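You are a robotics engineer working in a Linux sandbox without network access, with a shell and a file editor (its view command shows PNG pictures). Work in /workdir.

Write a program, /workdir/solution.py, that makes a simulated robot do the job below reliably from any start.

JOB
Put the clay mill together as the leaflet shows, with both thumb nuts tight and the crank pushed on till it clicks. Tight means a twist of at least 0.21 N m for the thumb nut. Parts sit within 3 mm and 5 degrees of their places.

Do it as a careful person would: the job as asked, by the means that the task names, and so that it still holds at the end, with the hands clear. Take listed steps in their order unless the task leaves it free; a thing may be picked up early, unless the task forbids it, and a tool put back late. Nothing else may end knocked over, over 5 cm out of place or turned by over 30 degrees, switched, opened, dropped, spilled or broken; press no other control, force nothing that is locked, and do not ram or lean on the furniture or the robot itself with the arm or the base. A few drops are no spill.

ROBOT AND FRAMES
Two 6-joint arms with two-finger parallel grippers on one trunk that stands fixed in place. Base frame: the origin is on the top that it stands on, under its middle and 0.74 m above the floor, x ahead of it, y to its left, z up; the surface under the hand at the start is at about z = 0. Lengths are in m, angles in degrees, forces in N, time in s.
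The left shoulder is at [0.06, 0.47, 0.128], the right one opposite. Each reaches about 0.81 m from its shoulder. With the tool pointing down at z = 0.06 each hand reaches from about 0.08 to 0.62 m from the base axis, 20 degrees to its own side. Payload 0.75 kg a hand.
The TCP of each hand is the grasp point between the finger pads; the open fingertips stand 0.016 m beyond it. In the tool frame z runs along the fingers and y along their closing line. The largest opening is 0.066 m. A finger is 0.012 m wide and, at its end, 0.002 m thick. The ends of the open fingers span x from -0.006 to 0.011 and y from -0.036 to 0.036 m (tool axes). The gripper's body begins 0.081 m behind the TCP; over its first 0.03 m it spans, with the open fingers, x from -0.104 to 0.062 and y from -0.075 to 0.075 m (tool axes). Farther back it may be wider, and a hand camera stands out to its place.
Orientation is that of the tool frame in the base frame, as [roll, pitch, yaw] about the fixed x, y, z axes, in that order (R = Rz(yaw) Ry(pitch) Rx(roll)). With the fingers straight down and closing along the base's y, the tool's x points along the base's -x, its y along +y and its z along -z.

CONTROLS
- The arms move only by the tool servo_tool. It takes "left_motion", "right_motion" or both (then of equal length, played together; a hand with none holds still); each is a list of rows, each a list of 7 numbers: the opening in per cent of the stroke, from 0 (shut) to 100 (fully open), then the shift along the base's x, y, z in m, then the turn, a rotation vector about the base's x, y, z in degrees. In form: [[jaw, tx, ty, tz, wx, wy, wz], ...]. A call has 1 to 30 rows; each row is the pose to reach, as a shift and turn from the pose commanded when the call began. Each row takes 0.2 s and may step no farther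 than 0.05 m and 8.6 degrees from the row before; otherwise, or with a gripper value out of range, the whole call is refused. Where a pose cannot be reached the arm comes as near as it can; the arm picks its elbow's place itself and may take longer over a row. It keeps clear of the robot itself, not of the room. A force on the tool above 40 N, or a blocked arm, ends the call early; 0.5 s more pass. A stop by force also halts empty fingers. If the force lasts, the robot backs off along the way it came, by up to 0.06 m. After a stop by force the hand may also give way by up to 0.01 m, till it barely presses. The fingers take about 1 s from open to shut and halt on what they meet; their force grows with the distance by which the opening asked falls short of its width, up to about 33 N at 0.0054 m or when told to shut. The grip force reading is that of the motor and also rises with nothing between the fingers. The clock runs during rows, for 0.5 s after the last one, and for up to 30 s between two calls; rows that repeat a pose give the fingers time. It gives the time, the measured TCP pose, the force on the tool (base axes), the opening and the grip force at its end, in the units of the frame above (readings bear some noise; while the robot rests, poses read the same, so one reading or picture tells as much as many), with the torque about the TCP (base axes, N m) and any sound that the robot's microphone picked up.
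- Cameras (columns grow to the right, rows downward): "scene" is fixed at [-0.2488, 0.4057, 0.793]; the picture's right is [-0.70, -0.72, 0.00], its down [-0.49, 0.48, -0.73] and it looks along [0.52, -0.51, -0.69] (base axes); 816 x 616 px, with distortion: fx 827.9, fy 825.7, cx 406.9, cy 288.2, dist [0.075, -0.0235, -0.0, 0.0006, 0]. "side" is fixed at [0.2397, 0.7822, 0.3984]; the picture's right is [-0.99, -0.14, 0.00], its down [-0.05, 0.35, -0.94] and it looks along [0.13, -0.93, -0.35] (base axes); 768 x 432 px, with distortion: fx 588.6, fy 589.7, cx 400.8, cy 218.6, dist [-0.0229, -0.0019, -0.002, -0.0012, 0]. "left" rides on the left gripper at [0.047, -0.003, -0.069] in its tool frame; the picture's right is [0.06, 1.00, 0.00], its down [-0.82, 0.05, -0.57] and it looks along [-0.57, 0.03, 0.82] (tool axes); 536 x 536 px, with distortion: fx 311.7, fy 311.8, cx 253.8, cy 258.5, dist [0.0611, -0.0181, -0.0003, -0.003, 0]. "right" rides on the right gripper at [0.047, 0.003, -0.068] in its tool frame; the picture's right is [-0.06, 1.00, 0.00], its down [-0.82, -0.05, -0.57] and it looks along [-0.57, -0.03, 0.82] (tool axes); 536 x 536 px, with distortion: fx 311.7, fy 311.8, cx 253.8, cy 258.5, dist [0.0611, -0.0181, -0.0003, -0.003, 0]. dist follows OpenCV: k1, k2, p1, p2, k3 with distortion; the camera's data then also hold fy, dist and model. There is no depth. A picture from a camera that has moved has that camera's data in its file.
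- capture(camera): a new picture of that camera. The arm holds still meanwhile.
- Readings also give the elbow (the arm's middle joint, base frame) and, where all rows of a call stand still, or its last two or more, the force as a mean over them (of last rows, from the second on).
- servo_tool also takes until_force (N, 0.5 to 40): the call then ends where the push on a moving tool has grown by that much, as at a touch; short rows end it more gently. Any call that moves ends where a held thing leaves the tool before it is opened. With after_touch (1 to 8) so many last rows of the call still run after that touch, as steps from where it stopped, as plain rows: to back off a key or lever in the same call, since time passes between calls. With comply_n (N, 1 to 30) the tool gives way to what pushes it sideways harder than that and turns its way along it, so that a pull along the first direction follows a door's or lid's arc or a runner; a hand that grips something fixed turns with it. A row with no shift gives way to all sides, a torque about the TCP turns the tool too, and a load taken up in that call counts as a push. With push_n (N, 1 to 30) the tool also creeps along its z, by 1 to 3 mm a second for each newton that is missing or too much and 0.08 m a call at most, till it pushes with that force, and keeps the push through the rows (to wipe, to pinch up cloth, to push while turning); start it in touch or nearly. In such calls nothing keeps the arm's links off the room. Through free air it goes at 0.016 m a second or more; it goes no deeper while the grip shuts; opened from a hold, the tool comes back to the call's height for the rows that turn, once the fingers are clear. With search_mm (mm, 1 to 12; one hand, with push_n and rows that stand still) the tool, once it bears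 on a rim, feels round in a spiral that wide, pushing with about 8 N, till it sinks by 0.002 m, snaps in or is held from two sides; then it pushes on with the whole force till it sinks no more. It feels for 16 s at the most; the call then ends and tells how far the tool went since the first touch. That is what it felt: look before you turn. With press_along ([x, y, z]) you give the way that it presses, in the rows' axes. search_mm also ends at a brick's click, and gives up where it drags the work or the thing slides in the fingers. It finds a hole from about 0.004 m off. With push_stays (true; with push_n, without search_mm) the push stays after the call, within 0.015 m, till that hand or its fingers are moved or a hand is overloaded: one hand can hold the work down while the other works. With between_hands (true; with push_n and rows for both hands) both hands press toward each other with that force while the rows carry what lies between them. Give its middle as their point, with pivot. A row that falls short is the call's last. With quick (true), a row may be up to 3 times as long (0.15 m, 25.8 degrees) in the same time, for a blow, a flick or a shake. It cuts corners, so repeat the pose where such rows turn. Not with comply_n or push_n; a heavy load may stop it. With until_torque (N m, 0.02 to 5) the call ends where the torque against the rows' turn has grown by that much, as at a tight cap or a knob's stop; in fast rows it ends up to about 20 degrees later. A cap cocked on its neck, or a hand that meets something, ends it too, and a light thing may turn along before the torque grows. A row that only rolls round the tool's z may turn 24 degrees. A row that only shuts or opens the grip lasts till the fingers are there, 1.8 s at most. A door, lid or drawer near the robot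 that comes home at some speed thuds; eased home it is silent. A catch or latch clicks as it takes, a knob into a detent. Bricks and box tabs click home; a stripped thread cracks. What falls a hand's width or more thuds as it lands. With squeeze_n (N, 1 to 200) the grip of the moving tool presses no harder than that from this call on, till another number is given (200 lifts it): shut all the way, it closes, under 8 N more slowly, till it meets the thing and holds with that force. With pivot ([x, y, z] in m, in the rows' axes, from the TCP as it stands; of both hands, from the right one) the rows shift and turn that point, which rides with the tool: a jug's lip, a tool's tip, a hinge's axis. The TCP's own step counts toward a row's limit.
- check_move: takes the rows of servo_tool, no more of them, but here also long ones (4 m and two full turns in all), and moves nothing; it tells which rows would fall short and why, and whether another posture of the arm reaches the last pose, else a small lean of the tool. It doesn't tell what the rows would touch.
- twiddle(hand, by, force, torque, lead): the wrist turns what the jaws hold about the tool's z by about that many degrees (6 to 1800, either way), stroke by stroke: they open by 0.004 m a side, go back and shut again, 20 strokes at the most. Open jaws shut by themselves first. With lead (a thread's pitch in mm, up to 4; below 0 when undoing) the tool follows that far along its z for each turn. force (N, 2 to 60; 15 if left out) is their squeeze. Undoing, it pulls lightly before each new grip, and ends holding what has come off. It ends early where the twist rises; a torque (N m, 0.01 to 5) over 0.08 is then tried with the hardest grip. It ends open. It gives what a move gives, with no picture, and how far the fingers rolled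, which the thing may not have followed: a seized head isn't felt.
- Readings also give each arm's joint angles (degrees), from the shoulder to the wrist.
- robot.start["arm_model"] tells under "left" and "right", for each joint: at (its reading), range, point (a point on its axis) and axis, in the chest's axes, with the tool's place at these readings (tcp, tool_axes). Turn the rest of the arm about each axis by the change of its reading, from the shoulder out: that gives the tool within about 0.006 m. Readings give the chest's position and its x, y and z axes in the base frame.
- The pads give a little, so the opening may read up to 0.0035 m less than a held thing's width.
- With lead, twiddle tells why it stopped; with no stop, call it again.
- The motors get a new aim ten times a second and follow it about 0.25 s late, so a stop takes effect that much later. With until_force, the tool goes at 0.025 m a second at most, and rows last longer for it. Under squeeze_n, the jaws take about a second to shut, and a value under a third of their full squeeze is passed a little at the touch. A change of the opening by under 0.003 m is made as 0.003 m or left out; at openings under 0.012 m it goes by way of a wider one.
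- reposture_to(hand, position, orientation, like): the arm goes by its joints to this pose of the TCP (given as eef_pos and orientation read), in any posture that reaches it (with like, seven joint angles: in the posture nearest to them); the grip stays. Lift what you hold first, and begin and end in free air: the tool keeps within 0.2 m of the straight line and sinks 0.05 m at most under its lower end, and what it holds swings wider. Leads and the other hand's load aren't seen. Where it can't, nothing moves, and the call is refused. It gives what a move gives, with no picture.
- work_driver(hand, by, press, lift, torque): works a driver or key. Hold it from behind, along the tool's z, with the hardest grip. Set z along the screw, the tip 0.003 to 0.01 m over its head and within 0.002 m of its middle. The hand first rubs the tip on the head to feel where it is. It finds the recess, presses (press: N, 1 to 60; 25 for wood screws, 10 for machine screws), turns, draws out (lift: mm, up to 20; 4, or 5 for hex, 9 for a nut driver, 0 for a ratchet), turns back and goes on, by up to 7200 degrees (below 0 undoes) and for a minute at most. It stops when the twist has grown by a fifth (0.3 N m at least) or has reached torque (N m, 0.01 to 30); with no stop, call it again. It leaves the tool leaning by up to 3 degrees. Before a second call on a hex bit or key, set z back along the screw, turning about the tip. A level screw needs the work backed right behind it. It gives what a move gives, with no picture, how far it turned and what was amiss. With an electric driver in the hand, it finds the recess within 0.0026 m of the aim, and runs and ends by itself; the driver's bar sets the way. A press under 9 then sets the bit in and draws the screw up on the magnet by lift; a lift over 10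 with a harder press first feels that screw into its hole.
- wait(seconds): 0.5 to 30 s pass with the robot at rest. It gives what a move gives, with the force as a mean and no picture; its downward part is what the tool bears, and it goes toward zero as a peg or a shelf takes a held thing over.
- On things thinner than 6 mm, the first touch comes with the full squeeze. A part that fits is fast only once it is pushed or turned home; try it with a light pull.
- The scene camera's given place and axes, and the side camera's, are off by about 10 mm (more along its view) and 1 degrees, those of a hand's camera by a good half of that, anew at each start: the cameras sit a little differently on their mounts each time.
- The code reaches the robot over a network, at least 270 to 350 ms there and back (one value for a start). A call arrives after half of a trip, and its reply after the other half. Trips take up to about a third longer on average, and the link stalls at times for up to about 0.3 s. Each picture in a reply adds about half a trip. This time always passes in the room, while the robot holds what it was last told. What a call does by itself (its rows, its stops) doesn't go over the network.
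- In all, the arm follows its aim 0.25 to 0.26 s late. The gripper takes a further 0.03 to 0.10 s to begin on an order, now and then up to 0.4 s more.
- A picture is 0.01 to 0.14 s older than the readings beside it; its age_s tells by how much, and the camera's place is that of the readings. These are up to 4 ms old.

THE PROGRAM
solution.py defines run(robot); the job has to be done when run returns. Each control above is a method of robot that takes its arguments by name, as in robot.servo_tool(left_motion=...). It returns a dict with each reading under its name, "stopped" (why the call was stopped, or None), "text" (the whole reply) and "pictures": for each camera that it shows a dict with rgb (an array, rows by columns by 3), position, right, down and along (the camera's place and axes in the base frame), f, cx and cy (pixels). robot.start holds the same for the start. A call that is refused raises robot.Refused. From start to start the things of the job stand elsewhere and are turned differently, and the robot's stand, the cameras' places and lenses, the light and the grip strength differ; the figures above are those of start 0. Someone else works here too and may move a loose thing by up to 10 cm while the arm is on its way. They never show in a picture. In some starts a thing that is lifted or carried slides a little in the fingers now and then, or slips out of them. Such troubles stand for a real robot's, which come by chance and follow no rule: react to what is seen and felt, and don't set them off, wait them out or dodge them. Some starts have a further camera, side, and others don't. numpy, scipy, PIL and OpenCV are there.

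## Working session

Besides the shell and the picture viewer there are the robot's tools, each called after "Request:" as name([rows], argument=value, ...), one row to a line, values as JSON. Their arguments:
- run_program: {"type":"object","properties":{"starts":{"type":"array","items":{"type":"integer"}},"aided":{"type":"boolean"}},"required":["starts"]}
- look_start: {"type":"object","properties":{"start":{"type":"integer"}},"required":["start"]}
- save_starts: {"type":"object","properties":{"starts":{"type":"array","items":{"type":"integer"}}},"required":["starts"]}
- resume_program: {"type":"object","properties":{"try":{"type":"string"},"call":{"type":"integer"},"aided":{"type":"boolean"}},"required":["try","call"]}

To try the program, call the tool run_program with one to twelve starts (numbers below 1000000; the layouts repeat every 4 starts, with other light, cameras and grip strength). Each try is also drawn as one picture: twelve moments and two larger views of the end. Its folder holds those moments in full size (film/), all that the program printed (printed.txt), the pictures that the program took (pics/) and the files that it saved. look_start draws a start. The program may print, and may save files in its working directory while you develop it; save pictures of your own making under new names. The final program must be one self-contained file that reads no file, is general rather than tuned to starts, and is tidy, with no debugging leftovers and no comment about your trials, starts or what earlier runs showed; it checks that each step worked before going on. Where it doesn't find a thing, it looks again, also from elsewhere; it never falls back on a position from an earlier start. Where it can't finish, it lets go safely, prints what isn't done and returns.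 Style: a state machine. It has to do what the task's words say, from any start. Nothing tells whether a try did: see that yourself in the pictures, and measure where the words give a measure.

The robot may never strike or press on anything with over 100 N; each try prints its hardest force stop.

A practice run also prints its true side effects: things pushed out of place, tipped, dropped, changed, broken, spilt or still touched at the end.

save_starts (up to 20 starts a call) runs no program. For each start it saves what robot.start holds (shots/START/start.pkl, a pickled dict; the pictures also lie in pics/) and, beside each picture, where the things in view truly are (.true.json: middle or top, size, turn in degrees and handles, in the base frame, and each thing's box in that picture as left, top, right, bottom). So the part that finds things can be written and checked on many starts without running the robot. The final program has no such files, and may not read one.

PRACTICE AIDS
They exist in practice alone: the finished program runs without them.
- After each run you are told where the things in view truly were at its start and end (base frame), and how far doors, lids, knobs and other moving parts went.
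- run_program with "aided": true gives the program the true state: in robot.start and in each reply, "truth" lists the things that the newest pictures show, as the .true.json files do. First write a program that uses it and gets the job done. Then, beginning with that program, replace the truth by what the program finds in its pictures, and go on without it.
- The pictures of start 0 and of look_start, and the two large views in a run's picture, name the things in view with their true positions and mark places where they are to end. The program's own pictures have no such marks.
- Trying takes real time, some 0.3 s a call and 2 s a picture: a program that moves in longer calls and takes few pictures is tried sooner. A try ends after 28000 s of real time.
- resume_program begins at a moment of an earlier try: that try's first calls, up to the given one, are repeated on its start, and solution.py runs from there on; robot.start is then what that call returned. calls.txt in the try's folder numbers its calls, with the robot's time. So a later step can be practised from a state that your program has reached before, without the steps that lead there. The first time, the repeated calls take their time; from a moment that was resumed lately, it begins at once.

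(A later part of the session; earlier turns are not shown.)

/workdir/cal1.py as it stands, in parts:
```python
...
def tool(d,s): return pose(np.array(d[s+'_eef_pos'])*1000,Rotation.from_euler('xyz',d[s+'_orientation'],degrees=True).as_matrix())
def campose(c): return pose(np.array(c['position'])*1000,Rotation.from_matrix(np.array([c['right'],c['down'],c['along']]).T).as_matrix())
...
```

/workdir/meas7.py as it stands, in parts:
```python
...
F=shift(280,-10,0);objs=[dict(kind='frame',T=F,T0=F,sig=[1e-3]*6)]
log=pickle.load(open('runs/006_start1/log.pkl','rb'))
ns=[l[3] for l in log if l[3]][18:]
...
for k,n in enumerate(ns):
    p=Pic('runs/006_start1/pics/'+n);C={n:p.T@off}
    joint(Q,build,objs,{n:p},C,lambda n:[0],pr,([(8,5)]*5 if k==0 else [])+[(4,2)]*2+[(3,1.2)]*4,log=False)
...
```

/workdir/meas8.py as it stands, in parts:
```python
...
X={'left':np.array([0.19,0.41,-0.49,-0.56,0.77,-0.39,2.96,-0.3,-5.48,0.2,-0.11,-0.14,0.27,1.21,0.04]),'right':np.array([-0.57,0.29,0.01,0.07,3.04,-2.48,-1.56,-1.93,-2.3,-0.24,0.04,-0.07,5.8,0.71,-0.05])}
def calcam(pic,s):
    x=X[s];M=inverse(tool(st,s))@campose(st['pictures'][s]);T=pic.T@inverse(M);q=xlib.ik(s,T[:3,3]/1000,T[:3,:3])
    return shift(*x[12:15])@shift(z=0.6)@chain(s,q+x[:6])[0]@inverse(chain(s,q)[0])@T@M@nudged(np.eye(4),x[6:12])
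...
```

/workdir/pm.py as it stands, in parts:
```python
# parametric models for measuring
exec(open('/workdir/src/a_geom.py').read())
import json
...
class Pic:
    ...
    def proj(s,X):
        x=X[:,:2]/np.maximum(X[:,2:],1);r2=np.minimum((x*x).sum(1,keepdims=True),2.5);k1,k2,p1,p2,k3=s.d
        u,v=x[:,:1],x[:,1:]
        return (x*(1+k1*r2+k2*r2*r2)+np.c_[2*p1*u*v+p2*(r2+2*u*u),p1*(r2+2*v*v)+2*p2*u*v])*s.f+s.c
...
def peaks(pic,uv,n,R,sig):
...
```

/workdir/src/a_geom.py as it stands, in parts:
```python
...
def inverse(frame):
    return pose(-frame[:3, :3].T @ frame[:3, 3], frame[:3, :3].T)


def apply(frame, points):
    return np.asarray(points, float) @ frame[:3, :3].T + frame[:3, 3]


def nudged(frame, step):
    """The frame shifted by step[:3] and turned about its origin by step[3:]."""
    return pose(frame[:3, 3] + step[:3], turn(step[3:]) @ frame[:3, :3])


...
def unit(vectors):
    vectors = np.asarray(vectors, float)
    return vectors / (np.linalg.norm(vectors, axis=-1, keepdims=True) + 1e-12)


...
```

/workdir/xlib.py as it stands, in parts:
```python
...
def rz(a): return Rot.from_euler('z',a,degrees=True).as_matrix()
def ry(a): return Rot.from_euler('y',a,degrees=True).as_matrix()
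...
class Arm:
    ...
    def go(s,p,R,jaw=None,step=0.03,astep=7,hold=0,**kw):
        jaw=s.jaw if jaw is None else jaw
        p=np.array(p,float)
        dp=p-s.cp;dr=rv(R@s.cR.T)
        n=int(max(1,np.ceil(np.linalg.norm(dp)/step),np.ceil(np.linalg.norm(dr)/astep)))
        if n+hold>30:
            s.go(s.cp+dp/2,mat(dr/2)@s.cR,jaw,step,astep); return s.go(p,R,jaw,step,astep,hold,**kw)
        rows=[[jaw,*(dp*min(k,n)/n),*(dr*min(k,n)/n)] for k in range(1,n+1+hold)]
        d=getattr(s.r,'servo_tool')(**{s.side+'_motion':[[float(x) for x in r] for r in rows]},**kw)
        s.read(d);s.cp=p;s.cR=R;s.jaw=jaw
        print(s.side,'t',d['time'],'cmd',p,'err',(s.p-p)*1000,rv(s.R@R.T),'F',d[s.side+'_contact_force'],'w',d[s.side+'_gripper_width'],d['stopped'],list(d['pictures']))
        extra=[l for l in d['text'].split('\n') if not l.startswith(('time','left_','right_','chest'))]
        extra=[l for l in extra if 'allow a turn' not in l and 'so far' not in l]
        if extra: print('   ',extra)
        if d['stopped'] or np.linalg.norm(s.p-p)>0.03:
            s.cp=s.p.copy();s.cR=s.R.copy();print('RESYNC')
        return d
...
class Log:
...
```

View /workdir/v/a.png

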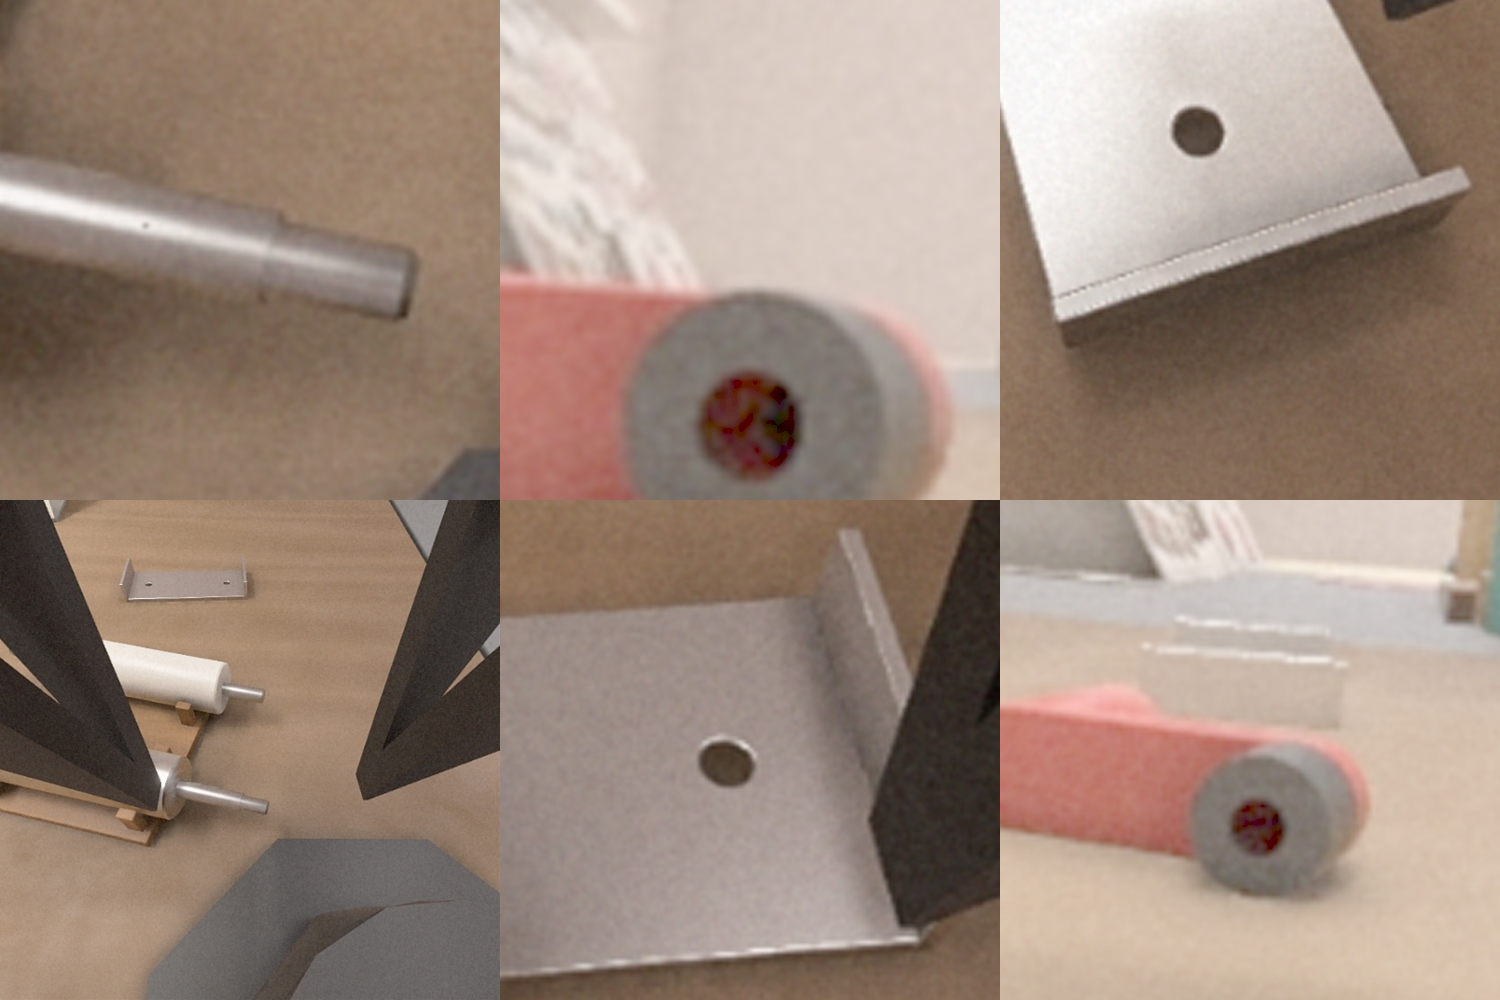

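```bash
cd /workdir && export OPENBLAS_NUM_THREADS=1 && cat > meas9.py <<'E'
from meas8 import *
L=pickle.load(open('runs/006_start1/log.pkl','rb'))
data=[]
for i,(name,kw,d,fn) in enumerate(L[:32]):
    if fn:
        s=fn[4:];dd=L[i-1][2];w=dd[s+'_gripper_width']*1000
        data.append((('1',s),Pic('runs/006_start1/pics/'+fn),w));print(fn,w)
M={}
for k in range(8):
    stt=pickle.load(open(f'shots/{k}/start.pkl','rb'))
    for s in ('left','right'):
        M[str(k),s]=inverse(tool(stt,s))@campose(stt['pictures'][s])
        if k!=1: data.append(((str(k),s),Pic(f'shots/{k}/pics/000_{s}'),stt[s+'_gripper_width']*1000))
keys=list(M)
def lines(p,w):
    xa,xb,y0,t,xa2,ya2,xb2,yb2=p;out=[]
    for s in (1,-1):
        Y=lambda y:s*(w/2+y0+y)
        out+=[((xa,Y(0),16),(xb,Y(0),16),8),((xa,Y(0),16),(xa2,Y(ya2),-44),30),((xb,Y(t),16),(xb2,Y(yb2),-20),20)]
    return out
def pts(p,w):
    P=[];D=[]
    for a,b,n in lines(p,w):
        a=np.array(a);b=np.array(b);u=np.linspace(0.1,0.9,n)[:,None];P.append(a+(b-a)*u);D.append(np.tile(unit(b-a),(n,1)))
    return np.vstack(P),np.vstack(D)
def cam(x,k): return M[k]@nudged(np.eye(4),x[8+6*keys.index(k):][:6])
# silhouette points by threshold
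obs=[]
for k,pic,w in data:
    g=pic.lab.mean(2);g=cv2.GaussianBlur(g,(0,0),0.7)
    m=(g<0.52).astype(np.uint8);n,lab=cv2.connectedComponents(m)
    gx,gy=cv2.Sobel(g,cv2.CV_32F,1,0),cv2.Sobel(g,cv2.CV_32F,0,1)
    e=cv2.Canny((gx*400).astype(np.int16),(gy*400).astype(np.int16),60,110,L2gradient=True)
    dark=cv2.erode(g,np.ones((7,7)))<0.47
    v,u=np.nonzero((e>0)&dark);nn=unit(np.c_[gx[v,u],gy[v,u]]);uv=np.c_[u,v].astype(float)
    off,_=peaks(pic,uv,nn,2,2);obs.append((uv+off[:,None]*nn,nn))
x=np.r_[-2,8.5,0,1.5,-25,4,20,18,np.zeros(6*len(keys))]
for it,gate in enumerate([40,40,25,15,8,5,3,3,2,2]):
    cor=[]
    for (k,pic,w),(E,N) in zip(data,obs):
        P,D=pts(x[:8],w);iv=inverse(cam(x,k));uv=pic.proj(apply(iv,P));t=unit(pic.proj(apply(iv,P+D*.1))-uv);n=np.c_[-t[:,1],t[:,0]]
        tr=cKDTree(E);d,j=tr.query(uv,k=40);good=np.abs((N[j]*n[:,None]).sum(2))>0.93
        f=good.argmax(1);a=np.arange(len(uv));ok=good.any(1)&(d[a,f]<gate)&(uv>5).all(1)&(uv<530).all(1)
        if w<10: ok&=~((a%58)<14)
        cor.append((ok,E[j[a,f]],n))
    def res(x,raw=False):
        r=[]
        for (k,pic,w),(ok,E,n) in zip(data,cor):
            P,D=pts(x[:8],w);r.append(((pic.proj(apply(inverse(cam(x,k)),P))-E)*n).sum(1)[ok])
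        if raw: return r
        c=x[8:].reshape(-1,6).copy()
        sg=np.tile([4,4,4,.5,.5,.5],(len(keys),1))
        for s in ('left','right'): c[keys.index(('1',s))]-=X[s][6:12];sg[keys.index(('1',s))]=[.7,.7,1,.2,.2,.2]
        return np.r_[np.concatenate(r)*0.5,(c/sg).ravel(),(x[2])/2]
    x=least_squares(res,x,loss='soft_l1',max_nfev=5).x
print(x[:8]);print([round(float(np.median(np.abs(r))),2) for r in res(x,True)],[len(r) for r in res(x,True)])
for k in keys: print(k,x[8+6*keys.index(k):][:6],cam(x,k)[:3,3],M[k][:3,3])
E
python3 meas9.py
```

```text
003_left 65.9
006_left 49.9
009_left 33.099999999999994
011_left 16.0
014_left 0.0
019_right 65.9
021_right 49.9
024_right 33.099999999999994
026_right 17.2
029_right 0.0
037_left 65.9
039_left 65.9
[ -1.69   8.65  -0.09   0.07 -23.63   6.11  15.88  15.77]
[0.15, 0.11, 0.2, 0.15, 0.5, 0.12, 0.09, 0.25, 0.4, 0.79, 0.16, 0.16, 0.11, 0.13, 0.06, 0.31, 0.27, 0.07, 0.1, 0.1, 0.11, 0.07, 0.09, 0.07, 0.37, 0.07] [116, 115, 116, 97, 87, 110, 109, 113, 116, 78, 108, 105, 109, 96, 114, 93, 101, 91, 80, 109, 80, 63, 101, 34, 94, 109]
('0', 'left') [ 3.82 -0.82 -3.57  0.15  0.2  -0.28] [ 50.44   1.04 -71.47] [ 47.49  -2.6  -69.03]
('0', 'right') [-0.99  2.92  0.86  0.35  0.18  0.19] [ 44.     1.68 -69.63] [ 46.81   2.84 -68.65]
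('1', 'left') [ 3.42 -0.3  -5.67  0.18 -0.09 -0.17] [ 50.1    0.21 -73.49] [ 46.4   -3.   -69.03]
('1', 'right') [-1.12 -2.08 -1.75 -0.24 -0.02 -0.12] [ 49.69   2.21 -68.76] [ 46.91   3.16 -68.52]
('2', 'left') [ 2.06 -0.22 -2.38 -0.02  0.01  0.26] [ 48.9   -1.38 -70.84] [ 47.23  -3.34 -69.03]
('2', 'right') [-5.98  1.3   0.84  0.72 -0.19  0.18] [ 46.06  -3.64 -68.48] [ 47.24   2.42 -68.42]
('3', 'left') [ 5.49 -6.15  2.23  0.15 -1.56  1.45] [ 51.36   3.13 -63.65] [ 47.29  -2.12 -69.02]
('3', 'right') [-1.39 -5.32  3.22 -0.2   0.1   0.37] [ 49.65   1.76 -62.74] [ 47.06   3.01 -68.42]
('4', 'left') [-1.73 -0.61  2.95 -0.22  0.09 -0.28] [ 45.71  -4.27 -66.18] [ 47.01  -2.62 -68.94]
('4', 'right') [ 1.06 -0.59  6.49 -0.03 -0.28  0.52] [ 44.1    4.29 -63.11] [ 47.41   3.42 -68.75]
('5', 'left') [ 1.63  3.78  5.36  0.03 -0.06 -0.17] [ 40.52  -1.05 -66.99] [ 46.58  -3.06 -69.21]
('5', 'right') [-4.27 -1.71 -0.56  0.08 -0.03  0.42] [ 48.99  -0.9  -68.  ] [ 47.01   3.26 -68.52]
('6', 'left') [-0.99 -6.16 -0.11  0.04  0.2   0.47] [ 52.25  -3.58 -65.48] [ 47.22  -2.28 -68.93]
('6', 'right') [-4.09  3.84 -0.12 -0.08 -0.08 -0.02] [ 45.01  -1.35 -70.32] [ 47.83   2.92 -68.02]
('7', 'left') [-4.84 -2.92  3.41 -0.32  1.58 -1.35] [ 46.44  -7.94 -64.67] [ 46.3   -3.08 -69.13]
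('7', 'right') [-5.32 -1.42  9.14  0.03 -0.16  0.14] [ 42.89  -3.16 -60.32] [ 46.67   2.38 -68.62]
```

```bash
cd /workdir && cp src/a_geom.py old_geom.py && sed -i 's#/workdir/src/a_geom.py#/workdir/old_geom.py#' pm.py && cat > src/a_geom.py <<'E'
import cv2
import numpy as np
from scipy.optimize import least_squares
from scipy.spatial import ConvexHull
from scipy.spatial.transform import Rotation

cv2.setNumThreads(1)


# ---------------------------------------------------------------------------
# Poses: 4 x 4 matrices, lengths in mm, angles in degrees
# ---------------------------------------------------------------------------

def turn(vector):
    return Rotation.from_rotvec(np.array(vector, float), degrees=True).as_matrix()


def turn_of(matrix):
    return Rotation.from_matrix(matrix[:3, :3]).as_rotvec(degrees=True)


def pose(place=(0, 0, 0), rotation=None):
    out = np.eye(4)
    out[:3, 3] = place
    if rotation is not None:
        out[:3, :3] = rotation
    return out


def shift(x=0.0, y=0.0, z=0.0):
    return pose((x, y, z))


def spin(x=0.0, y=0.0, z=0.0):
    return pose(rotation=turn((x, y, z)))


def inverse(frame):
    return pose(-frame[:3, :3].T @ frame[:3, 3], frame[:3, :3].T)


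def apply(frame, points):
    return np.asarray(points, float) @ frame[:3, :3].T + frame[:3, 3]


def nudged(frame, step):
    """The frame shifted by step[:3] and turned about its origin by step[3:]."""
    return pose(frame[:3, 3] + step[:3], turn(step[3:]) @ frame[:3, :3])


def difference(frame, reference):
    """The step that nudges the reference onto the frame."""
    return np.r_[frame[:3, 3] - reference[:3, 3], turn_of(frame[:3, :3] @ reference[:3, :3].T)]


def between(start, end, stride, swing):
    """Even steps from start (left out) to end, none longer than stride or swing."""
    step = difference(end, start)
    count = max(1, int(np.ceil(max(length(step[:3]) / stride, length(step[3:]) / swing))))
    return [nudged(start, step * (k + 1) / count) for k in range(count)]


def length(vector):
    return float(np.linalg.norm(vector))


def unit(vectors):
    vectors = np.asarray(vectors, float)
    return vectors / (np.linalg.norm(vectors, axis=-1, keepdims=True) + 1e-12)


def yaw_of(frame):
    return np.degrees(np.arctan2(frame[1, 0], frame[0, 0]))


def wrapped(angle, period=360.0):
    return (angle + period / 2) % period - period / 2


HERE = np.eye(4)
ALONG_Y = spin(x=-90)
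DOWN = spin(y=180)


# ---------------------------------------------------------------------------
# Shapes: sampled edges to match in pictures, convex hulls to hide and to avoid
# ---------------------------------------------------------------------------

PAINTS = ["teal", "steel", "brass", "white", "orange", "black", "red", "finger"]
CORNER, FLANK, HOLE = range(3)


class Hull:
    """A convex body given by its corners."""

    def __init__(self, corners, paint, inset):
        self.corners, self.paint, self.inset = np.array(corners, float), paint, inset
        planes = np.unique(ConvexHull(self.corners).equations.round(5), axis=0)
        self.normals, self.offsets = planes[:, :3], -planes[:, 3]
        self.centre = self.corners.mean(0)
        self.reach = np.linalg.norm(self.corners - self.centre, axis=1).max()


class Shape:
    """A rigid thing as short pieces of edge and as a union of convex hulls."""

    def __init__(self):
        self.rows, self.hulls = [], []

    def edge(self, start, end, face_a, face_b, paint, radius=0.0, kind=CORNER):
        """A straight edge between two faces, rounded by the radius."""
        start, end = np.array(start, float), np.array(end, float)
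        span = length(end - start)
        count = max(1, int(round(span)))
        face_a, face_b = unit(face_a), unit(face_b)
        core = -radius * (face_a + face_b) / (1 + face_a @ face_b)
        rest = [*unit(end - start), *face_a, *face_b, radius, span / count, PAINTS.index(paint), kind]
        self.rows += [[*(start + (end - start) * (k + 0.5) / count + core), *rest] for k in range(count)]

    def arc(self, frame, radius, paint, cap, span=(0, 360), hollow=False, rounding=0.0):
        """A rim round the frame's z axis; its flat face looks along cap * z."""
        count = max(6, int(np.radians(span[1] - span[0]) * radius * 1.3))
        angles = np.radians(np.linspace(span[0], span[1], count + 1))
        points = apply(frame, radius * np.c_[np.cos(angles), np.sin(angles), 0 * angles])
        for a, b in zip(points, points[1:]):
            wall = ((a + b) / 2 - frame[:3, 3]) * (-1 if hollow else 1)
            self.edge(a, b, cap * frame[:3, 2], wall, paint, rounding, HOLE if hollow else CORNER)

    def hull(self, corners, paint, rounding=0.0):
        self.hulls.append(Hull(corners, paint, 0.3 + 0.45 * rounding))

    def block(self, low, high, paint, rounding=0.0):
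        """A box without edges to match."""
        xs, ys, zs = zip(low, high)
        self.hull([(x, y, z) for x in xs for y in ys for z in zs], paint, rounding)

    def box(self, low, high, paint, rounding=0.0, foot=True):
        self.block(low, high, paint, rounding)
        (x0, y0, z0), (x1, y1, z1) = np.minimum(low, high), np.maximum(low, high)
        outline = [(x0, y0), (x1, y0), (x1, y1), (x0, y1)]
        walls, up = [(0, -1, 0), (1, 0, 0), (0, 1, 0), (-1, 0, 0)], np.array([0, 0, 1.0])
        for k in range(4):
            a, b = outline[k], outline[(k + 1) % 4]
            a0, b0, a1, b1 = np.array([(*a, z0), (*b, z0), (*a, z1), (*b, z1)], float)
            trim = unit(b1 - a1) * rounding
            self.edge(a1 + trim, b1 - trim, up, walls[k], paint, rounding)
            self.edge(a0 + up * rounding, a1 - up * rounding, walls[k - 1], walls[k], paint, rounding)
            if foot:
                self.edge(a0 + trim, b0 - trim, -up, walls[k], paint, rounding)

    def rod(self, frame, radius, low, high, paint, rims=(True, True), rounding=0.0):
        """A cylinder round the frame's z axis."""
        ring = [(radius * np.cos(a), radius * np.sin(a)) for a in np.arange(16) * np.pi / 8]
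        self.hull(apply(frame, [(*point, z) for point in ring for z in (low, high)]), paint, rounding)
        span = high - low - 2 * rounding
        count = max(1, int(span))
        for z in low + rounding + span * (np.arange(count) + 0.5) / count:
            for side in (1, -1):
                self.rows.append([*apply(frame, (0, 0, z)), *(side * frame[:3, 2]), *[0] * 6,
                                  radius, 1.0, PAINTS.index(paint), FLANK])
        for drawn, z, cap in zip(rims, (low, high), (-1, 1)):
            if drawn:
                self.arc(frame @ shift(z=z), radius, paint, cap, rounding=rounding)

    def finish(self):
        rows = np.array(self.rows, float).reshape(-1, 16)
        self.core, self.along = rows[:, 0:3], rows[:, 3:6]
        self.face_a, self.face_b = rows[:, 6:9], rows[:, 9:12]
        self.radius, self.span = rows[:, 12], rows[:, 13]
        self.paint, self.kind = rows[:, 14].astype(int), rows[:, 15].astype(int)
        self.rank = (np.arange(len(rows)) * 0.41421356) % 1
        self.corners = np.vstack([hull.corners for hull in self.hulls])
        self.middle = (self.corners.min(0) + self.corners.max(0)) / 2
        self.reach = np.linalg.norm(self.corners - self.middle, axis=1).max()
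        return self

    def outline(self, eye):
        """The edge pieces that face the eye: index, point, outward way, and whether it is a contour."""
        sight = unit(eye - self.core)
        front_a = np.sum(self.face_a * sight, 1) > 0
        front_b = np.sum(self.face_b * sight, 1) > 0
        middle = unit(self.face_a + self.face_b)
        across = unit(np.cross(self.along, sight))
        across[np.sum(across * middle, 1) < 0] *= -1
        contour = (front_a != front_b) | (self.kind == FLANK)
        points = self.core + self.radius[:, None] * np.where(contour[:, None], across, middle)
        index = np.flatnonzero(contour | (front_a & front_b))
        return index, points[index], across[index], contour[index]

    def hides(self, eye, points, grown=0.0):
        """Which points lie behind this shape as seen from the eye."""
        hidden = np.zeros(len(points), bool)
        rays = points - eye
        squares = np.sum(rays * rays, 1)

        def passing(centre, reach):
            nearest = np.clip(rays @ (centre - eye) / squares, 0, 1)
            return np.linalg.norm(eye + rays * nearest[:, None] - centre, axis=1) < reach + grown

        if not passing(self.middle, self.reach).any():
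            return hidden
        for hull in self.hulls:
            near = np.flatnonzero(~hidden & passing(hull.centre, hull.reach))
            if len(near):
                rate = rays[near] @ hull.normals.T
                rate[np.abs(rate) < 1e-9] = 1e-9
                share = (hull.offsets - hull.inset + grown - hull.normals @ eye) / rate
                hidden[near] = np.where(rate < 0, share, 0).max(1).clip(0) < np.where(rate > 0, share, 1).min(1).clip(None, 1)
        return hidden

    def gap(self, points, limit):
        """How near the points come to this shape (no more than the limit)."""
        points = points[np.linalg.norm(points - self.middle, axis=1) < self.reach + limit]
        for hull in self.hulls if len(points) else ():
            near = points[np.linalg.norm(points - hull.centre, axis=1) < hull.reach + limit]
            if len(near):
                limit = min(limit, (near @ hull.normals.T - hull.offsets).max(1).min())
        return limit
E
cat > src/b_models.py <<'E'


# ---------------------------------------------------------------------------
# The mill's parts and the hand. In the frame's axes x leads from the feed side
# through the rollers, y along them away from the crank, z up from the table.
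# ---------------------------------------------------------------------------

TOWER_Y, POST_X, POST_TOP, SILL = 82.0, 22.0, 142.9, 50.0
STUD_TOP, PIN_TOP = 164.0, 153.6
PEG_X, PEG_Y, PEG_TOP, PEG_PIN_TOP = -47.0, 42.0, 84.3, 93.1
DRIVE_Z, TOP_Z, SHAFT_END = 72.0, 110.0, -119.0
FINGERTIP = np.array([3.5, 0.0, 16.0])
WIDEST = 65.9


def frame_shape():
    shape = Shape()
    shape.box((-64.7, -94.9, 0), (64.7, 94.9, 12.1), "teal", 2.5)
    for side in (1, -1):
        y = side * TOWER_Y
        shape.block((-30.9, y - 7.8, 12), (30.9, y + 7.8, SILL), "teal", 1.0)
        for end, top in ((-1, STUD_TOP), (1, PIN_TOP)):
            x = end * POST_X
            shape.arc(shift(end * 52, y, 14.6), 4.5, "steel", 1)
            shape.box((x - 8.9, y - 7.8, SILL), (x + 8.9, y + 7.8, POST_TOP), "teal", 1.0, foot=False)
            shape.rod(shift(x, y), 3.9, POST_TOP, top, "steel", (False, True), 1.0)
            for face in (1, -1):
                corner = (x + end * 8.9, y + face * 7.8)
                shape.edge((*corner, 12), (*corner, SILL), (end, 0, 0), (0, face, 0), "teal", 1.0)
        for face in (1, -1):
            shape.edge((-13, y + face * 7.8, SILL), (13, y + face * 7.8, SILL), (0, 0, 1), (0, face, 0), "teal", 1.0)
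        shape.rod(shift(PEG_X, side * PEG_Y), 8.8, 12, PEG_TOP, "teal", (False, True), 0.7)
        shape.rod(shift(PEG_X, side * PEG_Y), 3.0, PEG_TOP, PEG_PIN_TOP, "steel", (False, True), 0.6)
    return shape.finish()


def bearing_shape(paint, height, groove_below, groove_above):
    """An H seen from above: a web between the posts and four flanges beside them."""
    shape = Shape()
    long, wide, web, slot, groove = 17.9, 13.5, 12.6, 8.5, 5.3
    faces = ((0, -1, groove * groove_below), (height, 1, groove * groove_above))
    shape.block((-web, -wide, faces[0][2]), (web, wide, height - faces[1][2]), paint)
    for end in (1, -1):
        shape.block((end * groove if groove_below or groove_above else 0, -wide, 0), (end * web, wide, height), paint)
        for z, up, radius in faces:
            shape.edge((end * web, -slot, z), (end * web, slot, z), (0, 0, up), (end, 0, 0), paint)
            if radius:
                shape.edge((end * radius, -wide, z), (end * radius, wide, z), (0, 0, up), (-end, 0, 0), paint)
            elif end > 0:
                shape.block((-web, -wide, z), (web, wide, z - up * 8), paint)
        for side in (1, -1):
            x, outer, inner = end * long, side * wide, side * slot
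            shape.block((end * 11, inner, 0), (x, outer, height), paint)
            shape.edge((x, outer, 0), (x, outer, height), (end, 0, 0), (0, side, 0), paint)
            shape.edge((x, inner, 0), (x, inner, height), (end, 0, 0), (0, -side, 0), paint)
            for z, up, radius in faces:
                shape.edge((end * radius, outer, z), (x, outer, z), (0, 0, up), (0, side, 0), paint)
                shape.edge((x, inner, z), (x, outer, z), (0, 0, up), (end, 0, 0), paint)
                shape.edge((end * web, inner, z), (x, inner, z), (0, 0, up), (0, -side, 0), paint)
    for side in (1, -1):
        for (z, up, radius), span in zip(faces, ((180, 360), (0, 180))):
            if radius:
                shape.arc(shift(0, side * wide, z) @ ALONG_Y, radius, paint, side, span, hollow=True)
    return shape.finish()


def bar_shape():
    shape = Shape()
    shape.box((-34, -11, 0), (34, 11, 12), "steel", 0.3)
    for end in (1, -1):
        for z, cap in ((0, -1), (12, 1)):
            shape.arc(shift(end * POST_X, 0, z), 4.2, "steel", cap, hollow=True)
    return shape.finish()


def nut_shape():
    shape = Shape()
    shape.rod(HERE, 14, 0, 14, "black", rounding=1.0)
    for z, cap in ((0, -1), (14, 1)):
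        shape.arc(shift(z=z), 4.2, "black", cap, hollow=True)
    return shape.finish()


def roller_shape(paint, driven):
    shape = Shape()
    shape.rod(ALONG_Y, 18, -67, 67, paint, rounding=1.2)
    shape.rod(ALONG_Y, 4.9, 67, 96.8, "steel", (False, True), 0.6)
    shape.rod(ALONG_Y, 4.9, -104 if driven else -96.8, -67, "steel", (True, False), 0.6)
    if driven:
        shape.rod(ALONG_Y, 3.7, SHAFT_END, -104, "steel", (True, False), 0.8)
    return shape.finish()


def guide_shape():
    shape = Shape()
    shape.block((-27, -60, 0), (27, 60, 3), "steel")
    for side in (1, -1):
        shape.box((-27, side * 60, 0), (27, side * 63, 18), "steel")
        shape.arc(shift(0, side * PEG_Y, 3), 3.5, "steel", 1, hollow=True)
        for z, up in ((0, -1), (3, 1)):
            shape.edge((side * 27, -60, z), (side * 27, 60, z), (0, 0, up), (side, 0, 0), "steel")
    return shape.finish()


def crank_shape():
    """The origin is the mouth of the hub's hole; the arm leads along x, the handle along -y."""
    shape = Shape()
    shape.rod(ALONG_Y, 10, -16, 0, "black", (False, True), 0.5)
    shape.arc(ALONG_Y, 4.0, "black", 1, hollow=True)
    shape.rod(shift(46) @ ALONG_Y, 9.7, -62.3, -24, "red", (True, False), 5.0)
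    shape.block((0, -24, -9.8), (46, -16, 9.8), "red", 1.0)
    for x, span in ((0, (90, 270)), (46, (-90, 90))):
        shape.rod(shift(x) @ ALONG_Y, 9.8, -24, -16, "red", (False, False), 1.0)
        for y, face in ((-24, -1), (-16, 1)):
            shape.arc(shift(x, y) @ ALONG_Y, 9.8, "red", face, span, rounding=1.0)
    for y, face in ((-24, -1), (-16, 1)):
        for up in (1, -1):
            shape.edge((0, y, up * 9.8), (46, y, up * 9.8), (0, face, 0), (0, 0, up), "red", 1.0)
    return shape.finish()


def finger_shape(side):
    """One finger of the shut hand, in tool axes."""
    shape = Shape()
    far_tip, near_tip = np.array([-1.7, 0, 16.0]), np.array([8.65, 0, 16.0])
    far_root, near_back = np.array([-23.6, side * 6.0, -44]), np.array([15.9, side * 15.7, -20])
    shape.edge(far_tip, near_tip, (0, -side, 0), (-0.5, 0, 1), "finger")
    shape.edge(far_tip + 0.05 * (far_root - far_tip), far_root, (0, -side, 0), (-1, side, 0), "finger")
    shape.edge(near_tip + 0.05 * (near_back - near_tip), near_back, (1, -side, 0), (-1, side, 0), "finger")
    blade = [(-15, 16, -20), (15.9, 3, -20), (18, 23, -36), (-26, 27, -50), (-26, 6.5, -50), (21, 6, -50), (21, 27, -50)]
    shape.hull([far_tip, near_tip, *(np.array(blade) * (1, side, 1))], "finger")
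    shape.rod(shift(19.5, 0, -41.5) @ ALONG_Y, 10, *sorted((side * 5.5, side * 27)), "finger", (False, False))
    shape.block((-24, side * 6, -70), (22, side * 27, -50), "finger")
    shape.rows = [row for row in shape.rows if row[-1] != FLANK]
    return shape.finish()


def block_shape(low, high):
    shape = Shape()
    shape.block(low, high, "black")
    return shape.finish()


def skin(low, high, step):
    """Points all over a box's faces."""
    axes = [np.linspace(a, b, 2 + int(abs(b - a) / step)) for a, b in zip(low, high)]
    points = np.stack(np.meshgrid(*axes), -1).reshape(-1, 3)
    return points[((points == low) | (points == high)).any(1)]


def finger_skin():
    sections = [(16, -1.7, 8.7, 0, 1.5), (-20, -15, 16, 3, 16), (-34, -20, 27, 5, 24), (-46, -27, 30, 6, 27), (-68, -22, 22, 6, 27)]
    table = np.array(sections[::-1], float)
    rings = []
    for z in np.linspace(16, -68, 22):
        x0, x1, y0, y1 = [np.interp(z, table[:, 0], table[:, k]) for k in range(1, 5)]
        rings += [(x, y, z) for x in np.linspace(x0, x1, 2 + int((x1 - x0) / 6)) for y in (y0, (y0 + y1) / 2, y1)]
    return np.array(rings)


FRAME = frame_shape()
FINGERS = {side: finger_shape(side) for side in (1, -1)}
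FINGER_SKIN = finger_skin()
PALM_SKIN = np.vstack([skin((-21, -75, -92), (21, 75, -69), 7), skin((21, -8, -94), (62, 8, -73), 7),
                       skin((-104, -22, -150), (-50, 22, -104), 11), skin((-32, -30, -190), (32, 30, -92), 16)])


def hand_points(opening):
    """Points all over the hand, in tool axes."""
    finger = FINGER_SKIN + (0, opening / 2, 0)
    return np.vstack([finger, finger * (1, -1, 1), PALM_SKIN])


def fingers_at(tool, opening):
    return [(FINGERS[side], tool @ shift(y=side * opening / 2)) for side in FINGERS]
E
cat > ex5.py <<'E'
def run(robot):
    robot=Log(robot)
    L=Arm(robot,'left');Rr=Arm(robot,'right')
    def view(A,tg,yaw,pitch,dist,jaw=100):
        R=rz(yaw)@ry(pitch)@DOWN
        p=np.array([tg[0],tg[1],tg[2]])
        if not ok(A.side,p,R): print('skip',tg,yaw,pitch); return
        A.go(p,R,jaw,hold=4);robot.wait(seconds=0.5);robot.capture(camera=A.side)
    Rr.go([0.28,-0.42,0.28],DOWN);L.go([0.28,0.42,0.28],DOWN)
    for A,s in ((L,1),(Rr,-1)):
        view(A,(0.28,s*0.30,0.28),0,0,0)
        view(A,(0.28,s*0.30,0.28),0,0,0,40)
        view(A,(0.15,s*0.27,0.28),0,0,0)
        view(A,(0.18,s*0.10,0.27),0,0,0)
        view(A,(0.36,s*0.15,0.25),0,0,0)
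        view(A,(0.42,s*0.32,0.22),0,0,0)
        view(A,(0.3,s*0.15,0.24),-s*90,-10,0)
        view(A,(0.22,s*0.08,0.24),-s*45,0,0)
        view(A,(0.36,s*0.08,0.22),-s*135,0,0)
        A.go([0.28,s*0.42,0.28],DOWN)
E
cat xlib.py ex5.py | sed "s/^        print(s.side,'t'/        if 0: print(s.side,'t'/" > solution.py
```

```text
(no output)
```

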